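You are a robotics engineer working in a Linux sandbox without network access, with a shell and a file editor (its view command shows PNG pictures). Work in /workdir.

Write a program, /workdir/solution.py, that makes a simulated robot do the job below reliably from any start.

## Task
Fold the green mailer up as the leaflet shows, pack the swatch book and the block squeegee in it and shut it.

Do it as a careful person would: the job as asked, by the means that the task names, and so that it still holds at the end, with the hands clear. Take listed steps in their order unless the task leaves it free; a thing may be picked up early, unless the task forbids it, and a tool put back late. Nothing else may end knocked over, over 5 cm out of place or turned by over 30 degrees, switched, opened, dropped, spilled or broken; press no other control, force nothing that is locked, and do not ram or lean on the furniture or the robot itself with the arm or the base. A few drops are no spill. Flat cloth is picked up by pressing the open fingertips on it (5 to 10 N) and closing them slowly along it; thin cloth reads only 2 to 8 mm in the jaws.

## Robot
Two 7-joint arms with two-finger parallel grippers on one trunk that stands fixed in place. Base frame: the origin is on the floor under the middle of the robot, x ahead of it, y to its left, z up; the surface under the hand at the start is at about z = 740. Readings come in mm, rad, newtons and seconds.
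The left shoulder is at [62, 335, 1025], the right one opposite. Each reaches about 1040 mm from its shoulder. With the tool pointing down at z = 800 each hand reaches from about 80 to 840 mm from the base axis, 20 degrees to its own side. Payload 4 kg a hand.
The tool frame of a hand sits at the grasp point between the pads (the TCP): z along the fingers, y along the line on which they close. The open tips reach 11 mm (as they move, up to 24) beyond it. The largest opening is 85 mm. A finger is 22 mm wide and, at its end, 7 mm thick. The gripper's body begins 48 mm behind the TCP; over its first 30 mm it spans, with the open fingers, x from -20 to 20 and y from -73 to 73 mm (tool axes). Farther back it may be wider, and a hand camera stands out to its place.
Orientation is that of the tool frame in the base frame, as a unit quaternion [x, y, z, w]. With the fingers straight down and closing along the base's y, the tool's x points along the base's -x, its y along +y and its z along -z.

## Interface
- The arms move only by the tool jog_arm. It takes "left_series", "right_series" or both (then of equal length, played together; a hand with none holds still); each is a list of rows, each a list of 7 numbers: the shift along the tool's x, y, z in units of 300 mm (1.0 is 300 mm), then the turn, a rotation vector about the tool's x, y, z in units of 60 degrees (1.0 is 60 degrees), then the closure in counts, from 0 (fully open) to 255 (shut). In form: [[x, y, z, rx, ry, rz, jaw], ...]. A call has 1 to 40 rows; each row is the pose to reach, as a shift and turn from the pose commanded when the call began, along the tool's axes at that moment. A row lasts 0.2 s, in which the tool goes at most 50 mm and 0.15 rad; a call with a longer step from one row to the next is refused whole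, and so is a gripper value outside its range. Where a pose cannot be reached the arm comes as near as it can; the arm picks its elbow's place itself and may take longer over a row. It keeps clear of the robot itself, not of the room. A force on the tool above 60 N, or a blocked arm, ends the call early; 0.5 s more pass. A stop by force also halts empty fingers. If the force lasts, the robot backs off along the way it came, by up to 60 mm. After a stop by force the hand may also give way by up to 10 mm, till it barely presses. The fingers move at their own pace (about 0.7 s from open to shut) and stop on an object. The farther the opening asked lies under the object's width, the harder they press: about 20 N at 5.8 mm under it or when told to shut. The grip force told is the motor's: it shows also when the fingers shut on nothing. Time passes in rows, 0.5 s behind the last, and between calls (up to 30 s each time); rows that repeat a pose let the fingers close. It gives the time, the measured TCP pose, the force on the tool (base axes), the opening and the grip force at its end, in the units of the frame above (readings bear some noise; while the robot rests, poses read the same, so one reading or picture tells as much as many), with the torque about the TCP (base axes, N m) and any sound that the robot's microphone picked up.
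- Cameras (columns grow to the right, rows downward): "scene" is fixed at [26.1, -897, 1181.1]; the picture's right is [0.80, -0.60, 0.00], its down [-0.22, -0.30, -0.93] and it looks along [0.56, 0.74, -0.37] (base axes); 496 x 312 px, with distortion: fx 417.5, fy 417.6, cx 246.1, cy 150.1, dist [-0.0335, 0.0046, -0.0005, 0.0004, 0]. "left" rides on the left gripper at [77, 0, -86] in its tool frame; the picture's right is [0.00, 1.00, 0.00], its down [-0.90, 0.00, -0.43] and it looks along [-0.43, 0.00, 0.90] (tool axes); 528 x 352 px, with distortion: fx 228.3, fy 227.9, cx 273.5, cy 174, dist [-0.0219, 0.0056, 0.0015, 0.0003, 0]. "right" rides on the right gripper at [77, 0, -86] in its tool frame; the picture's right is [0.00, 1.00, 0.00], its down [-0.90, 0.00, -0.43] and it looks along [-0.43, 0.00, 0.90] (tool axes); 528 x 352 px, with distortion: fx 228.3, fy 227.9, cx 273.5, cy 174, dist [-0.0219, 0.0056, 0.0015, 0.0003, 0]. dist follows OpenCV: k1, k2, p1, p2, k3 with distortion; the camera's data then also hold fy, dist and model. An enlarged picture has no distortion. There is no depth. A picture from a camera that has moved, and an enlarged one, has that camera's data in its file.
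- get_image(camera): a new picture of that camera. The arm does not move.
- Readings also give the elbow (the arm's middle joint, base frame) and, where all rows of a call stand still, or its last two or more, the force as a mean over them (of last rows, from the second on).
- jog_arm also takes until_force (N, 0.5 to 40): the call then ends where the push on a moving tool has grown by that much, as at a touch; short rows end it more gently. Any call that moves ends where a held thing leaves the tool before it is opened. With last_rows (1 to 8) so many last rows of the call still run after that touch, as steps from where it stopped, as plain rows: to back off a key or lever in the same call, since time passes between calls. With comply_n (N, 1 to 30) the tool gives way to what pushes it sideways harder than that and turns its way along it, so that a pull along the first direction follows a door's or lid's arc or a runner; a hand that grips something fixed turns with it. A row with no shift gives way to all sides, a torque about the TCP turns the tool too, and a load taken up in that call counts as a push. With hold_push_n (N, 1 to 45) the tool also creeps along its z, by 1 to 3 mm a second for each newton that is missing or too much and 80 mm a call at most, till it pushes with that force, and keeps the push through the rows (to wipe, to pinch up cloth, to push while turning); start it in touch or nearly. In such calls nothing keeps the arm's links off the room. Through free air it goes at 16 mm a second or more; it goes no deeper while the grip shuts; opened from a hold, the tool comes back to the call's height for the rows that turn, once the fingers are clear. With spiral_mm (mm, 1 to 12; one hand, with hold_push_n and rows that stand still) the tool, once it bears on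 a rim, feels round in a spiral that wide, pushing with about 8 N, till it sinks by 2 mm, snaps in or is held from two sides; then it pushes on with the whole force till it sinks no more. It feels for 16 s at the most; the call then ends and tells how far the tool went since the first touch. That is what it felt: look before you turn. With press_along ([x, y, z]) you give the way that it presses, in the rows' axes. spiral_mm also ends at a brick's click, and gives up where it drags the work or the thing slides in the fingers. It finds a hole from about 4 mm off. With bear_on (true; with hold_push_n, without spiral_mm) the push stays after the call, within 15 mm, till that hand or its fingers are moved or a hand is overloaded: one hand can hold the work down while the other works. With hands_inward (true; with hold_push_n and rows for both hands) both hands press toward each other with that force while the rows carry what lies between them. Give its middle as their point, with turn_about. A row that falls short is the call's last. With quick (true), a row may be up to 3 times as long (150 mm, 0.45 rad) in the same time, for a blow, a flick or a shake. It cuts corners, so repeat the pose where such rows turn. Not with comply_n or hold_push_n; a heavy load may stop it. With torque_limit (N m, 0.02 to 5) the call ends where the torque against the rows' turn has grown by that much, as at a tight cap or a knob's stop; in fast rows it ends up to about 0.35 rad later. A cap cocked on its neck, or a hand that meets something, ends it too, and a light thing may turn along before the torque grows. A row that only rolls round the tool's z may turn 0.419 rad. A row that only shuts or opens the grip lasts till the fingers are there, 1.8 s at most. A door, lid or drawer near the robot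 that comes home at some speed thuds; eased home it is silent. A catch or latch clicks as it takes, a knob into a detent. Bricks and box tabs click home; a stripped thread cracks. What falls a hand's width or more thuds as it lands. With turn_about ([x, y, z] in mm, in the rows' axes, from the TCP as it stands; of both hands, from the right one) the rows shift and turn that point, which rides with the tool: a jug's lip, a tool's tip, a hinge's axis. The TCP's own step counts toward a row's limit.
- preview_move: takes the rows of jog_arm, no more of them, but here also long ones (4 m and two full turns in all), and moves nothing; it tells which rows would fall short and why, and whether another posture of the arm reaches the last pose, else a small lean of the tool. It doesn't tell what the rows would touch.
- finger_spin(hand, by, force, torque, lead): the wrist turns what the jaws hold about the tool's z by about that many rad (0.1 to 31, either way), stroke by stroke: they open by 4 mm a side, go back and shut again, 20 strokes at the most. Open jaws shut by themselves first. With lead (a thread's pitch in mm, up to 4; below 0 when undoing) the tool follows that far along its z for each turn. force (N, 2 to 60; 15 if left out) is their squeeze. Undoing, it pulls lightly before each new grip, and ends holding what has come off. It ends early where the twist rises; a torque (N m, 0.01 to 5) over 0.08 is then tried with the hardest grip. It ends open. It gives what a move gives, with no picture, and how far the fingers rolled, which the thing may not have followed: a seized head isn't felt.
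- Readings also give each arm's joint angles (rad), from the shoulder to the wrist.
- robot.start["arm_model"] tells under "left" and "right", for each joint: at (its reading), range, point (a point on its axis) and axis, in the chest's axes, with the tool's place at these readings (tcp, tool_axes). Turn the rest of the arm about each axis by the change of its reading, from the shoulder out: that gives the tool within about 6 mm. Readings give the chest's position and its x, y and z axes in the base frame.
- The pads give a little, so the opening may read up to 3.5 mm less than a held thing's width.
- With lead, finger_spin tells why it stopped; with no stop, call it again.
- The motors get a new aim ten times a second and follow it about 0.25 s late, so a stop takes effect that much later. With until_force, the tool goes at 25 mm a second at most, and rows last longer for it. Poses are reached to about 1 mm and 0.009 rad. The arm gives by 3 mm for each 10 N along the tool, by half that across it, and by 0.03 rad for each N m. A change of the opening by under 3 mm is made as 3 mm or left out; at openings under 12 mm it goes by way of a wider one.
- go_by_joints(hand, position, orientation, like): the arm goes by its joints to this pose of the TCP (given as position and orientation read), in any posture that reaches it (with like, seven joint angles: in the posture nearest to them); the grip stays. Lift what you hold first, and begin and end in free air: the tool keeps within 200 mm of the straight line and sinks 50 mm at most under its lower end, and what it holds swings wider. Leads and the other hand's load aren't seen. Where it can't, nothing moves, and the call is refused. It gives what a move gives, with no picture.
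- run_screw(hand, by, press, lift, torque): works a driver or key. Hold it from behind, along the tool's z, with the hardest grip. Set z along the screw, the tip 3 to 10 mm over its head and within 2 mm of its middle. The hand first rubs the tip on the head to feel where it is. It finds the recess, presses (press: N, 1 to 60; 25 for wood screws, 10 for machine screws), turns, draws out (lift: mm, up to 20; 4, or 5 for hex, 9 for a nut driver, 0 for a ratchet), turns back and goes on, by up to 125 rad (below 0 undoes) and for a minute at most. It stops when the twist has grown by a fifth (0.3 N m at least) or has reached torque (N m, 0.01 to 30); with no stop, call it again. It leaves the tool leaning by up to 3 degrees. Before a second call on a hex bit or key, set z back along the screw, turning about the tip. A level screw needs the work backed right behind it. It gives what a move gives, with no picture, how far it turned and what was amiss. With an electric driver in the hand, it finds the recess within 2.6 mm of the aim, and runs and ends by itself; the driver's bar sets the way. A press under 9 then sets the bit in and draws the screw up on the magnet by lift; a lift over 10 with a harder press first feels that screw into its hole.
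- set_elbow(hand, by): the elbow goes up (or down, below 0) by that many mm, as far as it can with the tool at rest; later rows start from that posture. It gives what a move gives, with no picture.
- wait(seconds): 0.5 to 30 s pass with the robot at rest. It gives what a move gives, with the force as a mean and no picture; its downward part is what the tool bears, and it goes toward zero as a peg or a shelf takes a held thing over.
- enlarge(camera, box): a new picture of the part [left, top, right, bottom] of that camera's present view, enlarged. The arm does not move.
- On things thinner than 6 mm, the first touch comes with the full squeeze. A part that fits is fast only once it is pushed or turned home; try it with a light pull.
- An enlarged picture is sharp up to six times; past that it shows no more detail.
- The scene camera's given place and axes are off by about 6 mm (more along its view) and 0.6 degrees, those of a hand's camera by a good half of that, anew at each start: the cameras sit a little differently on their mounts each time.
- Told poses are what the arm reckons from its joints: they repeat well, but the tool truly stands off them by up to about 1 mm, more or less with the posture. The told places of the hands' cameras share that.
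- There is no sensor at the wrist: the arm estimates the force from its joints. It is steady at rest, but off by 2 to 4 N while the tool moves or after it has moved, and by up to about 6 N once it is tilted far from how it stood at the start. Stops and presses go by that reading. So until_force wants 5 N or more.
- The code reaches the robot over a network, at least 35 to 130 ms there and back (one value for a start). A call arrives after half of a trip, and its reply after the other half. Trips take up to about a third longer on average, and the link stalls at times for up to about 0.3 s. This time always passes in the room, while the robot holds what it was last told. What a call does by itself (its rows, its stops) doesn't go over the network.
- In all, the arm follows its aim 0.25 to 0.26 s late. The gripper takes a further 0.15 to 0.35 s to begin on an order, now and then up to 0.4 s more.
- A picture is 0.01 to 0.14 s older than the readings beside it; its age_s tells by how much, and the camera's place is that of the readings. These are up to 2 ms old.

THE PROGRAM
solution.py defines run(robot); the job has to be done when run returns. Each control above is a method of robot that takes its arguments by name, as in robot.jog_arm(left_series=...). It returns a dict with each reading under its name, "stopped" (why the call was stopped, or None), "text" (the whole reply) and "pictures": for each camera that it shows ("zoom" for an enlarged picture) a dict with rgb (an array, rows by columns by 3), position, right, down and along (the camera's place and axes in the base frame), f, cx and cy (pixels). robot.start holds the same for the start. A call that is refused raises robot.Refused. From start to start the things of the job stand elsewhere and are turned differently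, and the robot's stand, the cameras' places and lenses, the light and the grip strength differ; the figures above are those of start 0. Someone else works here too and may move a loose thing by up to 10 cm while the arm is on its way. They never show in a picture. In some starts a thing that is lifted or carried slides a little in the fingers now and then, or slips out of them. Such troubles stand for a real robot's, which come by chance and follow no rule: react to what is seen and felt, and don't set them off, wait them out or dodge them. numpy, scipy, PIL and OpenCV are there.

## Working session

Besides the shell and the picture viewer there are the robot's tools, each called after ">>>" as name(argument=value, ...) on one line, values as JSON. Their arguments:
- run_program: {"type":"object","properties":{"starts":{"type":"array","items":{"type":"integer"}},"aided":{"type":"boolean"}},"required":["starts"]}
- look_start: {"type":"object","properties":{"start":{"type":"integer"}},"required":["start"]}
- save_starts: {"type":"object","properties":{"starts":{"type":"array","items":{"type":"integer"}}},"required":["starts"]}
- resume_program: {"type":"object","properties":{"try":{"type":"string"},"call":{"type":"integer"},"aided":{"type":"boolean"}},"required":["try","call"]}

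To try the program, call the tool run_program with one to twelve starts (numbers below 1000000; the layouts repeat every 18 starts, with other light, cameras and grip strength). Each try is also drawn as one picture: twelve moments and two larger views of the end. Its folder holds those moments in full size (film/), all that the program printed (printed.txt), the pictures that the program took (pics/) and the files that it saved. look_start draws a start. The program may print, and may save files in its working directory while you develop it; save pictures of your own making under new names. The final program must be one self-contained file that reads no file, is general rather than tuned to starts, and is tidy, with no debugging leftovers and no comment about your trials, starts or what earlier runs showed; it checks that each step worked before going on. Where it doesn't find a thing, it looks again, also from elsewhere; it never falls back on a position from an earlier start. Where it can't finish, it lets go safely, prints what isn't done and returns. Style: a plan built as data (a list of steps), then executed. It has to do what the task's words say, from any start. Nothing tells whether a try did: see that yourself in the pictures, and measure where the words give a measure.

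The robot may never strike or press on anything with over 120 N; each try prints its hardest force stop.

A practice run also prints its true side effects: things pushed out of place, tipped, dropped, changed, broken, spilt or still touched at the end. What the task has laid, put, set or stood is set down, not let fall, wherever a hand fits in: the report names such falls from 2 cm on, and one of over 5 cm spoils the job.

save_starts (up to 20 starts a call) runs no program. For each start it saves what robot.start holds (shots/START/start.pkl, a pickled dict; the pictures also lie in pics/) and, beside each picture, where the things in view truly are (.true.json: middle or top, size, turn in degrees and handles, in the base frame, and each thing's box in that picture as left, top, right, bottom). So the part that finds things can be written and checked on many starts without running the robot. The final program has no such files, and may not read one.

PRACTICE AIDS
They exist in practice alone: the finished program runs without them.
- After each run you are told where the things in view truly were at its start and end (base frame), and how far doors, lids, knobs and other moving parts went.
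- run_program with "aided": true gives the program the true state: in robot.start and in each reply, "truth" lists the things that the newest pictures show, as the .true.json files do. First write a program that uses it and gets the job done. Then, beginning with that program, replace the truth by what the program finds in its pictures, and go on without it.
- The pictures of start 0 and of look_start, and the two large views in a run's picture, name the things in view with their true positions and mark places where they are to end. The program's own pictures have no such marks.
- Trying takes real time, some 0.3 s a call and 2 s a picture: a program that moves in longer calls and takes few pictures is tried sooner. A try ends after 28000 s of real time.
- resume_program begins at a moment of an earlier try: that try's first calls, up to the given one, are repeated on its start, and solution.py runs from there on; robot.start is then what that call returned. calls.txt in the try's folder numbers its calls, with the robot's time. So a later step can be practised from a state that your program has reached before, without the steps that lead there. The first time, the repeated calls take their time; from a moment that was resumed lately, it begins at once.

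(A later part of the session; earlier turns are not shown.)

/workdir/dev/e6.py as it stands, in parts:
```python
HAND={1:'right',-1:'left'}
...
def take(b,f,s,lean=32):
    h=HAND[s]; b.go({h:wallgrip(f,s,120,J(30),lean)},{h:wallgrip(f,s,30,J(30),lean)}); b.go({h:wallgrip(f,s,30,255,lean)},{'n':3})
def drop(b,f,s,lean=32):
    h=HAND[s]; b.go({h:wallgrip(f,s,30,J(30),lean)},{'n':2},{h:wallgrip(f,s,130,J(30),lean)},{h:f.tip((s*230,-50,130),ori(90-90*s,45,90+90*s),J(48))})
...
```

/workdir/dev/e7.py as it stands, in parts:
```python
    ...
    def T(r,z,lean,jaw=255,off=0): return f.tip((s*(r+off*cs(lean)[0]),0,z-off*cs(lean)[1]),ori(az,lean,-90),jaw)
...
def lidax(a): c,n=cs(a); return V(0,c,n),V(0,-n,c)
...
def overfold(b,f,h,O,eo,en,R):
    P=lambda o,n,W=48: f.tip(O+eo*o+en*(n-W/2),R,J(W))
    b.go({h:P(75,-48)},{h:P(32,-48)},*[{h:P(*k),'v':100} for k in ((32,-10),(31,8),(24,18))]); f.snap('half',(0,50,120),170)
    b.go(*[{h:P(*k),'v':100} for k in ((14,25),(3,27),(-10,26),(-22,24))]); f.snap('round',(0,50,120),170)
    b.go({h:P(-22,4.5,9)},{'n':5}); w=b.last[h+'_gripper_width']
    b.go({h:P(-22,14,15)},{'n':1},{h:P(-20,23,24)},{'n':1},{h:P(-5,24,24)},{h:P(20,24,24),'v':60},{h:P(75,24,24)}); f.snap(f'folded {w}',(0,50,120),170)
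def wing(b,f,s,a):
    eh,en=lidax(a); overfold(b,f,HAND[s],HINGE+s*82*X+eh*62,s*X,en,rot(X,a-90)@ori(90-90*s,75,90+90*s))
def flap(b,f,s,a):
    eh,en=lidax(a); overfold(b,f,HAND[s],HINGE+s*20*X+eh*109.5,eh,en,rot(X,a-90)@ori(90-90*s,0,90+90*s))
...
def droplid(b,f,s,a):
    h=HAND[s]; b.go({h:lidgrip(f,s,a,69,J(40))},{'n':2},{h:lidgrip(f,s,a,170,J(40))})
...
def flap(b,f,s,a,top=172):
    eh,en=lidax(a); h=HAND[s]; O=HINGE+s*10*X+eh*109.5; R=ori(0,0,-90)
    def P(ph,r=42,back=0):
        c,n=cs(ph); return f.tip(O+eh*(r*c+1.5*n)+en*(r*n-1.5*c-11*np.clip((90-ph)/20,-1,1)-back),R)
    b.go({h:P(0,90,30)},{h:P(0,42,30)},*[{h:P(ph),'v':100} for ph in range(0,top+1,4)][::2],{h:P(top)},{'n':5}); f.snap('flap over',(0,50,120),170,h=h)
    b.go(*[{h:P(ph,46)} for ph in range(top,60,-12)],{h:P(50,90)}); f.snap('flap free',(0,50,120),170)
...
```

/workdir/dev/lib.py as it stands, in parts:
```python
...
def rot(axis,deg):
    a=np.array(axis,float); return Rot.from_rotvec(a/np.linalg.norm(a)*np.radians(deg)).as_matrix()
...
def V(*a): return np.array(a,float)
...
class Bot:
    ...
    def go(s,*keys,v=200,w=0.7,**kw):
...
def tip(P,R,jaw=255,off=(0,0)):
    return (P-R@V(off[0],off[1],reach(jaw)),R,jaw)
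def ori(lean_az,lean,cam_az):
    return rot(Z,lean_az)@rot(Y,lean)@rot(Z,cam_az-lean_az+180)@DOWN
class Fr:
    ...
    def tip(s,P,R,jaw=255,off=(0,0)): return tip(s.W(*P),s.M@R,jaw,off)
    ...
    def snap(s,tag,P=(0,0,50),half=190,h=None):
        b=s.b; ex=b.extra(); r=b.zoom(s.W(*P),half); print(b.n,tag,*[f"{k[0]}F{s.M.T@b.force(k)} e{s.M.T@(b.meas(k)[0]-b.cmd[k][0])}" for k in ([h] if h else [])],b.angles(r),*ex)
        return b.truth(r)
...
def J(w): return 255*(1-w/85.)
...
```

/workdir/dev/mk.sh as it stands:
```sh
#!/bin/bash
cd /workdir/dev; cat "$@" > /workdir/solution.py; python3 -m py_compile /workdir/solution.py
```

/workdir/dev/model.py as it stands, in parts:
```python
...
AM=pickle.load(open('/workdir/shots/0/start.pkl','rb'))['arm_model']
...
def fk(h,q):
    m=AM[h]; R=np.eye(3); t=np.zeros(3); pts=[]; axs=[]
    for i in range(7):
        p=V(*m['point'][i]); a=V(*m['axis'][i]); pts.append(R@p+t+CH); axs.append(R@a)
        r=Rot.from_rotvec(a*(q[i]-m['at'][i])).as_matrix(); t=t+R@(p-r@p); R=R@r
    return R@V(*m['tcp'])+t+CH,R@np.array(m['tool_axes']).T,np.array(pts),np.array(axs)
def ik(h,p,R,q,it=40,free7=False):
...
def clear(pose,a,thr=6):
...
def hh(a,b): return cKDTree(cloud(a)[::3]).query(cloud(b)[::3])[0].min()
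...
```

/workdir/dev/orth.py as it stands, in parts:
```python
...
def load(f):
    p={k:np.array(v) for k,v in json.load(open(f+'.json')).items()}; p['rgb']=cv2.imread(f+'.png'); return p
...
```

>>> resume_program(try="027_start17", call=188, aided=true)

```text
start 17: the program ran to its end; ended at 347 s after 27 calls; force stops 0; side effects: mailer flap is still touched; picture: runs/030_start17/film.png
truly, at the start (base frame, mm): green mailer middle [489.0, -51.0, 741.0], turned 4.0 degrees; swatch book middle [388.0, 311.0, 749.0], turned -108.0 degrees; green mailer inside top [488.0, -47.0, 743.0], turned 4.0 degrees; block squeegee middle [587.0, -277.0, 748.0], turned -56.0 degrees; green mailer front wall middle [495.0, -137.0, 741.0], turned to 0.0 degrees (shut 90.0, open 0.0); green mailer right front ear middle [609.0, -128.0, 741.0], turned to -0.0 degrees (shut 90.0, open 0.0); green mailer left front ear middle [380.0, -144.0, 741.0], turned to -0.0 degrees (shut 90.0, open 0.0); green mailer tuck flap middle [470.0, 203.0, 741.0], turned to -0.0 degrees (shut 90.0, open 0.0); green mailer lid middle [476.0, 121.0, 741.0], turned to -0.0 degrees (shut 90.0, open 0.0); green mailer left lid wing middle [372.0, 115.0, 741.0], turned to 0.0 degrees (shut 90.0, open 0.0); green mailer right outer wall middle [612.0, -42.0, 741.0], turned to -0.0 degrees (shut 90.0, open 0.0); green mailer left outer wall middle [365.0, -60.0, 741.0], turned to -0.0 degrees (shut 90.0, open 0.0); green mailer back wall middle [482.0, 36.0, 741.0], turned to -0.0 degrees (shut 90.0, open 0.0); green mailer left back ear middle [368.0, 27.0, 741.0], turned to 0.0 degrees (shut 90.0, open 0.0); green mailer right lid wing middle [580.0, 130.0, 741.0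], turned to 0.0 degrees (shut 90.0, open 0.0); green mailer right wall top middle [646.0, -39.0, 741.0], turned to 0.0 degrees (shut 90.0, open 0.0)
truly, at the end (base frame, mm): green mailer middle [484.0, -17.0, 741.0], turned -89.0 degrees; block squeegee middle [484.0, -18.0, 769.0], turned 91.0 degrees; green mailer tuck flap middle [430.0, -18.0, 793.0], turned to 98.1 degrees (shut 90.0, open 0.0); green mailer front wall middle [427.0, -18.0, 772.0], turned to 89.3 degrees (shut 90.0, open 0.0); green mailer lid middle [485.0, -17.0, 811.0], turned to 79.8 degrees (shut 90.0, open 0.0); green mailer right lid wing middle [482.0, -99.0, 789.0], turned to 88.8 degrees (shut 90.0, open 0.0); green mailer right inner wall middle [485.0, -103.0, 774.0], turned to 99.4 degrees (shut 90.0, open 0.0); green mailer right wall top middle [485.0, -107.0, 803.0], turned to 79.8 degrees (shut 90.0, open 0.0); green mailer right outer wall middle [485.0, -110.0, 772.0], turned to 89.6 degrees (shut 90.0, open 0.0); green mailer left lid wing middle [479.0, 66.0, 789.0], turned to 89.1 degrees (shut 90.0, open 0.0); green mailer left inner wall middle [482.0, 70.0, 772.0], turned to 86.6 degrees (shut 90.0, open 0.0); green mailer left wall top middle [482.0, 73.0, 802.0], turned to 92.7 degrees (shut 90.0, open 0.0); green mailer back wall middle [540.0, -16.0, 772.0], turned to 91.0 degrees (shut 90.0, open 0.0); green mailer left outer wall middle [482.0, 77.0, 772.0], turned to 89.6 degrees (shut 90.0, open 0.0); leaflet middle [892.0, -28.0, 873.0], turned -92.0 degrees
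truly, parts that move: green mailer front wall turns from 90 (shut) to 0 (open) degrees: 0 at the start, 0 to 90.4 on the way, 89.3 at the end; green mailer right front ear turns from 90 (shut) to 0 (open) degrees: -0 at the start, -0 to 89.5 on the way, 89.5 at the end; green mailer left front ear turns from 90 (shut) to 0 (open) degrees: -0 at the start, -0 to 89.5 on the way, 89.5 at the end; green mailer tuck flap turns from 90 (shut) to 0 (open) degrees: -0 at the start, -0 to 111 on the way, 98.1 at the end; green mailer lid turns from 90 (shut) to 0 (open) degrees: -0 at the start, -16.9 to 91.3 on the way, 79.8 at the end; green mailer left lid wing turns from 90 (shut) to 0 (open) degrees: 0 at the start, 0 to 89.2 on the way, 89.1 at the end; green mailer right outer wall turns from 90 (shut) to 0 (open) degrees: -0 at the start, -0 to 89.6 on the way, 89.6 at the end; green mailer left outer wall turns from 90 (shut) to 0 (open) degrees: -0 at the start, -0 to 89.6 on the way, 89.6 at the end
, -260.8, 885.2] [0.653, 0.653, 0.271, -0.273] ["right joints allow a turn about the tool's z of: [5.76, -2.618]"]
a [-0.55, 0.955, -1.058, 2.351, 0.545, -0.215, 1.803] [397.9, -35.4, 882.3] [0.303, 0.834, 0.457, -0.065] ["left joints allow a turn about the tool's z of: [2.618, -4.189]", "right joints allow a turn about the tool's z of: [6.283, -2.094]"]
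b [-0.433, 1.169, -0.819, 2.313, 0.595, -0.387, 1.963] [407.9, -35.6, 791.9] [0.302, 0.834, 0.457, -0.066] ["left joints allow a turn about the tool's z of: [2.618, -4.363]", "right joints allow a turn about the tool's z of: [6.283, -1.745]"]
6 (100, 89) lF[-0.3  1.6 -0.6] e[-0.1  0.4  0.2] fw=90 lfe=90 liw=86 llw=89 lwt=93 l=7 rfe=90 riw=99 rlw=88 row=90 rwt=80 tf=88  box [483.0, -17.0, 741.0] -90.0 tilt 0
8 (120, 89) lF[ 1.4  1.5 -0.3] e[-0.2  0.6  1.1] fw=90 lfe=90 liw=86 llw=89 lwt=93 l=26 rfe=90 riw=99 rlw=88 row=90 rwt=80 tf=88  box [483.0, -17.0, 742.0] -90.0 tilt 0
10 (140, 106, 35) lF[0.9 2.1 3.2] e[-0.6  0.3  1.8] bw=91 fw=90 lfe=90 llw=89 lwt=93 l=44 rfe=90 riw=99 rlw=88 row=90 rwt=80 tf=108  box [482.0, -17.0, 741.0] -89.0 tilt 0
12 (150, 108, 35) lF[0.7 0.2 6.4] e[0.3 0.5 2.8] bw=91 fw=90 liw=86 llw=89 lwt=93 l=52 rfe=90 riw=99 rlw=88 row=90 rwt=80 tf=111  box [482.0, -17.0, 741.0] -89.0 tilt 0
  stopped: stopped in row 6 (left hand): the held thing left the tool; the comman
15 (162, 98, 21) lF[1.4 1.9 6.8] e[0.5 1.4 2.8] bw=91 fw=90 liw=86 llw=89 lwt=93 l=62 rfe=90 riw=99 rlw=88 row=90 rwt=80 tf=106  box [482.0, -17.0, 741.0] -89.0 tilt 0
17 z70 lF[ 1.1  5.2 10.1] e[0.3 5.4 5.5] bw=91 fw=90 lfe=90 liw=86 llw=89 lwt=93 l=66 rfe=90 riw=99 rlw=88 rwt=80 tf=105  box [482.0, -17.0, 741.0] -89.0 tilt 0
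19 z64 lF[-0.7  4.5 13.5] e[0.3 5.  7.9] bw=91 fw=90 lfe=90 liw=86 llw=89 lwt=93 l=71 rfe=90 riw=99 rlw=89 rwt=80 tf=103  box [482.0, -17.0, 741.0] -89.0 tilt 0
21 z60 lF[0.5 2.2 8.2] e[0.3 2.7 3.9] bw=91 fw=90 lfe=90 liw=87 llw=89 lwt=93 l=86 rfe=90 riw=99 rlw=89 rwt=80 tf=96  box [482.0, -17.0, 741.0] -89.0 tilt 0
23 free lF[-0.1 -0.5 -0.8] e[-0.4  1.  -0.8] fw=90 lfe=90 liw=87 llw=89 lwt=93 l=80 rfe=90 riw=99 rlw=89 row=90 rwt=80 tf=98  box [484.0, -17.0, 741.0] -89.0 tilt 0
25 press lF[-1.1 -1.8  7.8] e[0.3 0.3 3.3] fw=89 lfe=90 liw=87 llw=89 lwt=93 l=91 rfe=90 riw=99 rlw=89 row=90 rwt=80 tf=91  box [484.0, -17.0, 741.0] -89.0 tilt 0
27 free lF[ 1.3 -0.3 -0.9] e[-0.2  1.1 -0.5] fw=89 lfe=90 liw=87 llw=89 lwt=93 l=80 rfe=90 riw=99 rlw=89 row=90 rwt=80 tf=98  box [484.0, -17.0, 741.0] -89.0 tilt 0
```

```bash
cd /workdir/dev; head -3 ../runs/030_start17/printed.txt
cat >> e7.py <<'E'
HINGE=V(0,56.8,62.7)
def fork(f,s,a,ph,rA=30,rB=35,lift=0,wide=0,hi=100):
    eh,en=lidax(a); ef,nf=lidax(a+ph); K=HINGE+109.5*eh
    B=K+rB*ef-1.5*nf; A=K-rA*eh-1.5*en; g=np.degrees(np.arctan2(*(B-A)[:0:-1]))%360-90
    g2=np.clip(g,60,hi); up,fw=lidax(g2)
    if g>g2: A=A-eh*((A-B)@up)/(eh@up)
    W=min(84,(B-A)@fw+wide)
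    return f.tip(A+fw*W/2+up*lift,rot(X,g2-90)@ori(0,0,90+90*s),J(W))
def backstop(f,s,back=0,up=0): return f.tip((0,-69-back,38+up),ori(90-102*s,55,-90-40*s))
def close(b,f,s):
    h=HAND[s]; o=HAND[-s]; C=(0,0,90)
    b.go({h:fork(f,s,64,68,lift=70,wide=30),o:backstop(f,-s,10,90)}); b.go({h:fork(f,s,64,68,wide=30),o:backstop(f,-s,10)},{o:backstop(f,-s)})
    for ks in ([dict(a=a,ph=68,wide=30) for a in (75,85,95,105)],[dict(a=115,ph=68,wide=15),dict(a=122,ph=68,wide=5)],[dict(a=125+i*3,ph=78+i*8) for i in range(5)],[dict(a=a,ph=110) for a in (143,149,154)],[dict(a=158,ph=108,rB=32),dict(a=162,ph=104,rB=27)]):
        b.go(*[k for x in ks for k in ({h:fork(f,s,**x)},{'n':1})],v=80); f.snap(str(ks[-1]),C,150,h=h)
E
cat > r.py <<'E'
def run(robot):
    b=Bot(robot); f=Fr(b,(481,-16),-90); b.cmd['left'][2]=255; b.cmd['right'][2]=J(48)
    b.go({'right':f.tip((150,60,260),ori(0,0,-90))}); flap(b,f,1,85,128)
    b.go({'right':f.tip((220,90,220),ori(0,45,180),J(48))}); wing(b,f,1,85)
    b.go({'right':f.tip((200,-60,170),ori(0,45,180),J(30))}); take(b,f,1); droplid(b,f,-1,80)
    wing(b,f,-1,76)
    b.go({'left':f.tip((-200,100,280),ori(0,0,0),J(50))}); drop(b,f,1); print('ready',b.n)
    close(b,f,-1); h='left'; C=(0,0,90); R=ori(0,0,0); print('in',b.n)
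    b.go({h:f.tip((0,-30,72),R,J(70))},{h:f.tip((0,-30,58),R,J(70))},{'n':2},v=40); f.snap('down',C,150,h=h)
    b.go({h:f.tip((0,-30,110),R,J(70))},{'n':4},v=40); T=f.snap('free',C,150,h=h)
    if T['lid']['now']>65:
        b.go({h:f.tip((0,-40,110),R)},{'n':2},{h:f.tip((0,-40,56),R)},{'n':3},v=40); f.snap('press',C,150,h=h)
        b.go({h:f.tip((0,-40,150),R),'right':backstop(f,1,20,100)},{'n':30},v=60); f.snap('free',C,150,h=h)
E
sed -i "s/; f.snap('half',(0,50,120),170)//; s/; f.snap('round',(0,50,120),170)//" e7.py
./mk.sh lib.py e4.py e6.py e7.py r.py
```

```text
start [-0.267, 0.873, -0.785, 2.089, 0.202, 0.185, 1.124] [423.4, -67.2, 791.7] [0.679, 0.681, 0.2, -0.19] ["left joints allow a turn about the tool's z of: [2.269, -4.538]"]
dropped [-1.098, 1.011, -1.194, 1.97, 0.18, 0.77, 1.543] [430.8, -260.8, 885.2] [0.653, 0.653, 0.271, -0.273] ["right joints allow a turn about the tool's z of: [5.76, -2.618]"]
a [-0.55, 0.955, -1.058, 2.351, 0.545, -0.215, 1.803] [397.9, -35.4, 882.3] [0.303, 0.834, 0.457, -0.065] ["left joints allow a turn about the tool's z of: [2.618, -4.189]", "right joints allow a turn about the tool's z of: [6.283, -2.094]"]
```

>>> resume_program(try="026_start17", call=161, aided=true)

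```text
start 17: the program ran to its end; ended at 332 s after 40 calls; force stops 1, the hardest at 60 N; side effects: mailer lid is still touched; mailer flap is still touched; picture: runs/031_start17/film.png
truly, at the start (base frame, mm): green mailer middle [489.0, -51.0, 741.0], turned 4.0 degrees; swatch book middle [388.0, 311.0, 749.0], turned -108.0 degrees; green mailer inside top [488.0, -47.0, 743.0], turned 4.0 degrees; block squeegee middle [587.0, -277.0, 748.0], turned -56.0 degrees; green mailer front wall middle [495.0, -137.0, 741.0], turned to 0.0 degrees (shut 90.0, open 0.0); green mailer right front ear middle [609.0, -128.0, 741.0], turned to -0.0 degrees (shut 90.0, open 0.0); green mailer left front ear middle [380.0, -144.0, 741.0], turned to -0.0 degrees (shut 90.0, open 0.0); green mailer tuck flap middle [470.0, 203.0, 741.0], turned to -0.0 degrees (shut 90.0, open 0.0); green mailer lid middle [476.0, 121.0, 741.0], turned to -0.0 degrees (shut 90.0, open 0.0); green mailer left lid wing middle [372.0, 115.0, 741.0], turned to 0.0 degrees (shut 90.0, open 0.0); green mailer right outer wall middle [612.0, -42.0, 741.0], turned to -0.0 degrees (shut 90.0, open 0.0); green mailer left outer wall middle [365.0, -60.0, 741.0], turned to -0.0 degrees (shut 90.0, open 0.0); green mailer back wall middle [482.0, 36.0, 741.0], turned to -0.0 degrees (shut 90.0, open 0.0); green mailer left back ear middle [368.0, 27.0, 741.0], turned to 0.0 degrees (shut 90.0, open 0.0); green mailer right lid wing middle [580.0, 130.0, 741.0], turned to 0.0 degrees (shut 90.0, open 0.0); green mailer right wall top middle [646.0, -39.0, 741.0], turned to 0.0 degrees (shut 90.0, open 0.0)
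truly, at the end (base frame, mm): green mailer middle [419.0, -20.0, 741.0], turned -89.0 degrees; swatch book middle [422.0, -19.0, 752.0], turned -89.0 degrees; green mailer inside top [423.0, -20.0, 743.0], turned -89.0 degrees; block squeegee middle [424.0, -20.0, 769.0], turned 91.0 degrees; green mailer lid middle [475.0, -19.0, 857.0], turned to -2.5 degrees (shut 90.0, open 0.0); green mailer tuck flap middle [450.0, -19.0, 908.0], turned to 100.7 degrees (shut 90.0, open 0.0); green mailer right wall top middle [420.0, -110.0, 803.0], turned to 79.9 degrees (shut 90.0, open 0.0); green mailer right lid wing middle [454.0, -103.0, 859.0], turned to 84.7 degrees (shut 90.0, open 0.0); green mailer right inner wall middle [420.0, -106.0, 774.0], turned to 99.3 degrees (shut 90.0, open 0.0); green mailer right front ear middle [388.0, -110.0, 771.0], turned to 89.5 degrees (shut 90.0, open 0.0); green mailer left lid wing middle [451.0, 64.0, 859.0], turned to 87.0 degrees (shut 90.0, open 0.0); green mailer right outer wall middle [420.0, -113.0, 772.0], turned to 89.6 degrees (shut 90.0, open 0.0); green mailer front wall middle [362.0, -21.0, 772.0], turned to 89.5 degrees (shut 90.0, open 0.0); green mailer back wall middle [474.0, -19.0, 772.0], turned to 91.2 degrees (shut 90.0, open 0.0); green mailer left wall top middle [417.0, 71.0, 802.0], turned to 92.8 degrees (shut 90.0, open 0.0); green mailer left inner wall middle [417.0, 67.0, 772.0], turned to 86.5 degrees (shut 90.0, open 0.0)
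truly, parts that move: green mailer front wall turns from 90 (shut) to 0 (open) degrees: 0 at the start, 0 to 90.8 on the way, 89.5 at the end; green mailer right front ear turns from 90 (shut) to 0 (open) degrees: -0 at the start, -0 to 89.5 on the way, 89.5 at the end; green mailer left front ear turns from 90 (shut) to 0 (open) degrees: -0 at the start, -0 to -0 on the way, -0 at the end; green mailer tuck flap turns from 90 (shut) to 0 (open) degrees: -0 at the start, -0 to 124.5 on the way, 100.7 at the end; green mailer lid turns from 90 (shut) to 0 (open) degrees: -0 at the start, -18.7 to -0 on the way, -2.5 at the end; green mailer left lid wing turns from 90 (shut) to 0 (open) degrees: 0 at the start, -0.6 to 164.2 on the way, 87 at the end; green mailer right outer wall turns from 90 (shut) to 0 (open) degrees: -0 at the start, -0 to 89.6 on the way, 89.6 at the end; green mailer left outer wall turns from 90 (shut) to 0 (open) degrees: -0 at the start, -0 to 89.6 on the way, 89.6 at the end
=99 rlw=88 row=90 rwt=80 tf=67  box [483.0, -16.0, 742.0] -90.0 tilt 0
21 folded 8.9 bw=91 fw=89 liw=86 llw=87 low=90 lwt=93 l=-17 rfe=90 riw=99 rlw=87 row=90 rwt=80  box [481.0, -16.0, 741.0] -90.0 tilt 0
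ready 23
  SHORT ['left hand out of reach, approached as far as the arm can: row 5 (row 5: joint 6 at its end (1 is at the shoulder); short by 27.0 mm and 0.07 rad)']
  SHORT ['left hand out of reach, approached as far as the arm can: row 2 (row 2: joint 6 at its end (1 is at the shoulder); short by 31.0 mm and 0.052 rad)']
  SHORT ['left hand out of reach, approached as far as the arm can: row 6 (row 6: joint 6 at its end (1 is at the shoulder); short by 13.0 mm and 0.035 rad)']
27 {'a': 105, 'ph': 68, 'wide': 30} lF[-1.   1.  -1.9] e[0. 0. 0.] bw=91 fw=89 liw=86 llw=87 lwt=93 l=-17 rfe=90 riw=99 rlw=87 row=90 rwt=80 tf=67  box [481.0, -16.0, 741.0] -90.0 tilt 0 left hand out of reach, approached as far as the arm can: row 6 (row 6: joint 6 at its end (1 is at the shoulder); short by 13.0 mm and 0.035 rad)
29 {'a': 122, 'ph': 68, 'wide': 5} lF[ 0.1  1.8 -0.6] e[-0.8 -0.5  0.1] bw=91 fw=89 liw=86 llw=87 lwt=93 l=-15 rfe=90 riw=99 rlw=87 row=90 rwt=80 tf=74  box [424.0, -22.0, 741.0] -90.0 tilt 0
31 {'a': 137, 'ph': 110} lF[-1.7  2.8 13.9] e[ 0.1  3.7 10.3] bw=91 fw=89 liw=86 llw=87 lwt=93 l=-7 rfe=90 riw=99 rlw=87 row=90 rwt=80 tf=94  box [418.0, -22.0, 741.0] -90.0 tilt 0
33 {'a': 154, 'ph': 110} lF[-4.4  7.8 35.8] e[ 1.8 10.2 25.2] bw=91 fw=90 liw=86 llw=87 lwt=93 l=-9 rfe=90 riw=99 rlw=87 row=90 rwt=80 tf=114  box [418.0, -22.0, 741.0] -90.0 tilt 0
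35 {'a': 162, 'ph': 104, 'rB': 27} lF[-6.  10.3 43.2] e[ 1.9 13.7 31.5] bw=91 fw=90 liw=86 llw=87 lwt=93 l=-9 rfe=90 riw=99 rlw=87 row=90 rwt=80 tf=114  box [418.0, -22.0, 741.0] -90.0 tilt 0
in 35
  stopped: stopped in row 3 (left hand): the force on the tool passed its limit a
37 down lF[-0.1  0.   1.1] e[0. 0. 0.] bw=91 fw=90 liw=86 llw=87 lwt=93 l=-7 rfe=90 riw=99 rlw=86 row=90 rwt=80 tf=109  box [421.0, -22.0, 741.0] -90.0 tilt 0 stops so far: 1, the hardest at 60 N stopped in row 3 (left hand): the force on the tool passed its limit at 60 N (the readings are from after the stop); the commanded pose is now the measured one
  stopped: stopped in row 5 (left hand): the held thing left the tool; the comman
40 free lF[-0.6  2.8  2.1] e[-0.6  0.8  0.5] bw=91 fw=90 liw=86 llw=87 lwt=93 l=-2 rfe=90 riw=99 rlw=85 row=90 rwt=80 tf=101  box [419.0, -20.0, 741.0] -89.0 tilt 0 stops so far: 1, the hardest at 60 N
```

```bash
cd /workdir/dev; cat > t3.py <<'E'
from model import *
import pickle
np.set_printoptions(precision=2)
for s in range(18):
    d=pickle.load(open(f'/workdir/shots/{s}/start.pkl','rb')); print(s,d['left_joint angles'],d['right_joint angles'],np.round(d['right_position']),np.round(d['chest position']) if 'chest position' in d else '')
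for q in ([-0.267, 0.873, -0.785, 2.089, 0.202, 0.185, 1.124],[-1.098, 1.011, -1.194, 1.97, 0.18, 0.77, 1.543],[-0.433, 1.169, -0.819, 2.313, 0.595, -0.387, 1.963]):
    p,R,pts,_=fk('right',q); print(p,Rot.from_matrix(R).as_quat(),pts[3])
print(AM['right']); print(AM['left'])
E
python3 t3.py
```

```text
0 [0.421, 0.487, -0.291, 1.454, 0.143, 1.222, 2.412] [0.452, 0.454, 0.997, 1.567, -0.389, 1.333, -2.55] [ 491. -419. 1015.] [  -0.   -0. 1025.]
1 [-0.03, 0.496, -0.611, 1.302, 0.279, 1.428, 2.574] [-0.806, 0.618, -1.511, 1.553, 0.616, 1.552, 2.436] [ 452. -302. 1060.] [  -0.    0. 1025.]
2 [-0.51, 0.565, -1.107, 1.395, 0.503, 1.485, 2.566] [-0.059, 0.572, -0.717, 1.375, 0.375, 1.328, 2.478] [ 521. -155.  999.] [   0.    0. 1025.]
3 [-0.374, 0.517, -0.822, 1.452, 0.382, 1.337, 2.67] [-0.038, 0.347, -0.705, 1.475, 0.225, 1.401, 2.466] [ 437. -143. 1061.] [   0.    0. 1025.]
4 [-0.71, 0.565, -1.306, 1.62, 0.553, 1.386, 2.48] [0.009, 0.358, -0.658, 1.494, 0.22, 1.365, 2.461] [ 439. -136. 1048.] [  -0.    0. 1025.]
5 [0.222, 0.358, -0.442, 1.344, 0.152, 1.473, 2.487] [0.675, 0.674, 1.295, 1.611, -0.66, 1.367, -2.438] [ 513. -365.  973.] [  -0.    0. 1025.]
6 [-0.202, 0.468, -0.653, 1.578, 0.298, 1.197, 2.634] [-0.255, 0.564, -0.866, 1.511, 0.44, 1.272, 2.475] [ 505. -202.  983.] [  -0.    0. 1025.]
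7 [0.4, 0.436, 0.705, 1.564, -0.293, 1.251, -2.791] [0.206, 0.382, -0.49, 1.367, 0.178, 1.436, 2.45] [ 449. -101. 1066.] [  -0.    0. 1025.]
8 [-0.209, 0.482, -0.724, 1.496, 0.325, 1.288, 2.592] [-0.517, 0.585, -1.18, 1.534, 0.546, 1.389, 2.436] [ 486. -245. 1016.] [   0.    0. 1025.]
9 [-0.087, 0.567, -0.726, 1.408, 0.379, 1.307, 2.477] [-0.754, 0.588, -1.45, 1.513, 0.583, 1.552, 2.457] [ 459. -291. 1067.] [   0.   -0. 1025.]
10 [-0.307, 0.586, -0.668, 1.419, 0.368, 1.262, 2.749] [-0.576, 0.611, -1.321, 1.477, 0.592, 1.506, 2.405] [ 482. -252. 1047.] [   0.   -0. 1025.]
11 [-0.433, 0.67, -1.232, 1.482, 0.634, 1.435, 2.325] [-0.195, 0.52, -0.848, 1.325, 0.384, 1.463, 2.517] [ 509. -189. 1052.] [  -0.    0. 1025.]
12 [-0.871, 0.696, -1.682, 1.555, 0.693, 1.653, 2.367] [0.407, 0.415, -0.262, 1.372, 0.106, 1.368, 2.471] [ 454.  -72. 1039.] [   0.   -0. 1025.]
13 [0.171, 0.613, -0.482, 1.307, 0.281, 1.288, 2.485] [-0.459, 0.555, -1.126, 1.47, 0.503, 1.429, 2.464] [ 490. -234. 1035.] [  -0.    0. 1025.]
14 [0.452, 0.351, -0.443, 1.468, 0.15, 1.358, 2.238] [0.297, 0.56, 0.883, 1.492, -0.44, 1.297, -2.512] [ 528. -443.  982.] [  -0.   -0. 1025.]
15 [-0.442, 0.595, -1.201, 1.403, 0.55, 1.51, 2.414] [-0.009, 0.349, -0.688, 1.421, 0.218, 1.45, 2.463] [ 438. -137. 1076.] [  -0.    0. 1025.]
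16 [0.178, 0.625, -0.492, 1.295, 0.291, 1.293, 2.473] [-0.702, 0.695, -1.457, 1.621, 0.698, 1.463, 2.328] [ 466. -279. 1012.] [  -0.    0. 1025.]
17 [-0.044, 0.241, -0.55, 1.562, 0.127, 1.374, 2.625] [-0.351, 0.579, -1.072, 1.408, 0.506, 1.447, 2.431] [ 502. -208. 1035.] [   0.    0. 1025.]
[423.81 -66.98 791.89] [ 0.68  0.68  0.2  -0.19] [ 366.38 -421.35 1298.77]
[ 431.22 -260.87  885.38] [ 0.65  0.65  0.27 -0.27] [ 212.59 -649.01 1253.4 ]
[407.92 -35.69 791.9 ] [ 0.3   0.83  0.46 -0.07] [ 406.83 -498.51 1193.79]
{'at': [0.45239, 0.45413, 0.99606, 1.56748, -0.38886, 1.33361, -2.55062], 'range': [[-3.05433, 3.05433], [-2.19911, 2.19911], [-3.05433, 3.05433], [0.03491, 2.53073], [-3.05433, 3.05433], [-2.04204, 2.04204], [-3.05433, 3.05433]], 'point': [[60.0, -330.0, -128.4], [62.4, -334.8, 0.0], [148.2, -300.2, 189.1], [234.0, -254.7, 375.8], [405.1, -362.1, 324.3], [490.8, -419.3, 299.4], [490.8, -419.1, 131.9]], 'axis': [[0.0, 0.0, 1.0], [-0.4371, 0.8994, 0.0], [-0.3946, -0.1918, -0.8986], [0.4407, 0.8186, -0.3682], [-0.8076, 0.5407, 0.2355], [0.5564, 0.8309, 0.0002], [0.0003, -0.0004, 1.0]], 'slides': [False, False, False, False, False, False, False], 'tcp': [490.8, -419.0, -10.1], 'tool_axes': [[-1.0, -0.0009, 0.0003], [-0.0009, 1.0, 0.0004], [-0.0003, 0.0004, -1.0]]}
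{'at': [0.42028, 0.48695, -0.29182, 1.45386, 0.14399, 1.22103, 2.4117], 'range': [[-3.05433, 3.05433], [-2.19911, 2.19911], [-3.05433, 3.05433], [0.03491, 2.53073], [-3.05433, 3.05433], [-2.04204, 2.04204], [-3.05433, 3.05433]], 'point': [[60.0, 330.0, -128.4], [62.2, 334.9, 0.0], [154.7, 300.6, 185.9], [240.6, 255.5, 372.7], [382.7, 120.1, 302.3], [456.8, 53.6, 266.0], [456.8, 53.4, 98.6]], 'axis': [[0.0, 0.0, -1.0], [0.4079, 0.913, 0.0], [0.4272, -0.1909, 0.8838], [0.6229, 0.7706, -0.1347], [0.7007, -0.6261, -0.342], [0.6664, 0.7456, 0.0002], [0.0007, -0.0003, -1.0]], 'slides': [False, False, False, False, False, False, False], 'tcp': [456.9, 53.4, -43.5], 'tool_axes': [[-1.0, -0.0006, -0.0007], [-0.0006, 1.0, -0.0003], [0.0007, -0.0003, -1.0]]}
```

```bash
cd /workdir/dev
cat >> model.py <<'E'
Q0={'left':V(-.3,.55,-.9,1.5,.45,1.35,2.5),'right':V(-.3,.55,-.9,1.5,.45,1.35,2.5)}
def path(h,poses,q=None):
    q=Q0[h] if q is None else q; p,R,_,_=fk(h,q); out=[]
    for P in poses:
        rv=Rot.from_matrix(R.T@P[1]).as_rotvec(); worst=0; n=int(max(np.linalg.norm(P[0]-p)/40,np.linalg.norm(rv)/.15))+1
        for t in np.linspace(0,1,n+1)[1:]:
            q,e,pts=ik(h,p+(P[0]-p)*t,R@Rot.from_rotvec(rv*t).as_matrix(),q,it=14); worst=max(worst,e)
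        p,R=P[:2]; lim=np.array(AM[h]['range']); m=np.minimum(q-lim[:,0],lim[:,1]-q); out.append(f'{worst:.0f}/j{m.argmin()+1}:{m.min():.2f}')
    return ' '.join(out)
E
cat >> e7.py <<'E'
def fork(f,s,a,ph,rA=30,rB=35,lift=0,lo=88,hi=112):
    eh,en=lidax(a); ef,nf=lidax(a+ph); K=HINGE+109.5*eh
    B=K+rB*ef-1.5*nf; A=K-rA*eh-1.5*en; g=np.degrees(np.arctan2(*(B-A)[:0:-1]))%360-90
    g2=np.clip(g,lo,hi); up,fw=lidax(g2)
    A=A-eh*((A-B)@up)/(eh@up); W=(B-A)@fw
    return f.tip(A+fw*W/2+up*lift+X*s*15,rot(X,g2-90)@ori(0,0,90+90*s),J(W))
def hook(f,s,a,d=17,lift=0):
    eh,en=lidax(a); K=HINGE+109.5*eh
    return f.tip((s*15,K[1]+max(0,-d*eh[1]/eh[2])+1.5-42.5,K[2]-d+lift),ori(0,0,90+90*s),0)
def backstop(f,s,back=0,up=0): return f.tip((0,-69-back,36+up),ori(90-102*s,60,-90-40*s))
def closing(f,s): return [[hook(f,s,a) for a in (75,85,95,105,115,125,133,140)],[fork(f,s,140,p,rB=38) for p in (68,78,88,98)],[fork(f,s,a,p) for a,p in ((141,106),(144,112),(149,112))],[fork(f,s,154,112),fork(f,s,158,110,rB=33)],[fork(f,s,162,106,rB=28)]]
def close(b,f,s):
    h=HAND[s]; o=HAND[-s]; C=(0,0,90)
    b.go({h:hook(f,s,62,lift=70),o:backstop(f,-s,10,90)}); b.go({h:hook(f,s,62),o:backstop(f,-s,10)},{o:backstop(f,-s)})
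    for i,ks in enumerate(closing(f,s)):
        b.go(*[k for x in ks for k in ({h:x},{'n':1})],v=80); f.snap(f'close{i}',C,150,h=h)
E
cat > t2.py <<'E'
from model import *
for n in ('lib','e4','e6','e7'): exec(open(n+'.py').read())
class B: pass
for x in (445,481,520):
    f=Fr(B(),(x,-16),-90)
    print(x,path('left',[hook(f,-1,62,lift=70),hook(f,-1,62)]+[k[-1] for k in closing(f,-1)]))
    print(x,path('right',[f.tip((230,-50,130),ori(0,45,180)),backstop(f,1,10,90),backstop(f,1)]))
print([(round(hh(k,backstop(f,1))),round(85-k[2]/3)) for ks in closing(f,-1) for k in ks])
f=Fr(B(),(0,0),0); f.c[2]=0
a=dict(fw=89,bw=90,lfe=90,lbe=90,rfe=90,rbe=90,row=90,rwt=82,riw=98,low=90,lwt=82,liw=98,llw=89,rlw=89)
print(clear(backstop(f,1),{**a,'l':50,'tf':68},10))
for l in (-25,-17,-10): print(clear(hook(f,-1,62),{**a,'l':l,'tf':68},10))
E
python3 t2.py; sed -n 182,186p ../runs/031_start17/calls.txt
```

```text
445 0/j6:0.74 0/j6:0.92 0/j4:0.85 0/j4:0.67 0/j4:0.58 0/j4:0.56 0/j4:0.56
445 0/j7:0.41 0/j4:0.04 0/j4:0.10
481 0/j6:0.68 0/j6:0.86 0/j4:0.94 0/j4:0.75 0/j4:0.65 0/j4:0.64 0/j4:0.63
481 0/j7:0.48 0/j4:0.15 0/j4:0.21
520 0/j6:0.59 0/j6:0.77 0/j6:1.06 0/j4:0.84 0/j4:0.74 0/j4:0.73 0/j4:0.72
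520 0/j7:0.55 0/j4:0.28 0/j4:0.34
[(78, 85), (68, 85), (61, 85), (56, 85), (53, 85), (50, 85), (48, 85), (45, 85), (40, 58), (37, 55), (36, 51), (36, 47), (38, 42), (37, 41), (34, 43), (27, 46), (22, 48), (20, 45)]
{'f+:fw': -1.5, 'f-:fw': 1.5, 'link:fw': -1.4, 'link:tf': -1.5, 'body:tf': -0.5}
{'f-:l': 5.8, 'f-:tf': 6.1, 'body:tf': 0.6}
{'link:tf': 7.3, 'body:tf': -0.3}
{'link:tf': -1.2, 'body:tf': 9.7}
182 308.2 s enlarge
183 310.8 s jog_arm
184 314.0 s jog_arm
185 316.1 s jog_arm
186 317.6 s jog_arm
```

```bash
cd /workdir; python3 - <<'E'
import json,numpy as np
for s in range(18):
    T={}
    for c in ['scene','left','right']:
        for t in json.load(open(f'shots/{s}/pics/000_{c}.true.json'))['things']: T[t['name']]=t
    if s==0: print([k for k in T if 'mailer' not in k]); print(T['leaflet'])
    f=lambda n:(np.round(T[n]['centre']).astype(int).tolist(),round(T[n].get('yaw',0))) if n in T else None
    c=np.array(T['green mailer']['centre'][:2]); a=None
    for n in ['green mailer tuck flap','green mailer lid']:
        if n in T: d=np.array(T[n]['centre'][:2])-c; a=round(np.degrees(np.arctan2(d[1],d[0]))); break
    print(s,c,'lidaz',a,'leaf',f('leaflet'),np.round(T['leaflet']['size']) if 'leaflet' in T else '','bk',f('swatch book'),'sq',f('block squeegee'),[ (k,f(k)) for k in T if 'twine' in k])
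E
```

```text
['swatch book', 'block squeegee']Traceback (most recent call last):
  File "<stdin>", line 6, in <module>
KeyError: 'leaflet'
```

```bash
cd /workdir; python3 geo.py >/dev/null; python3 -c "
import cv2; a=cv2.imread('/tmp/a.png'); print(a.shape)"
```

```text
(1878, 1500, 3)
```

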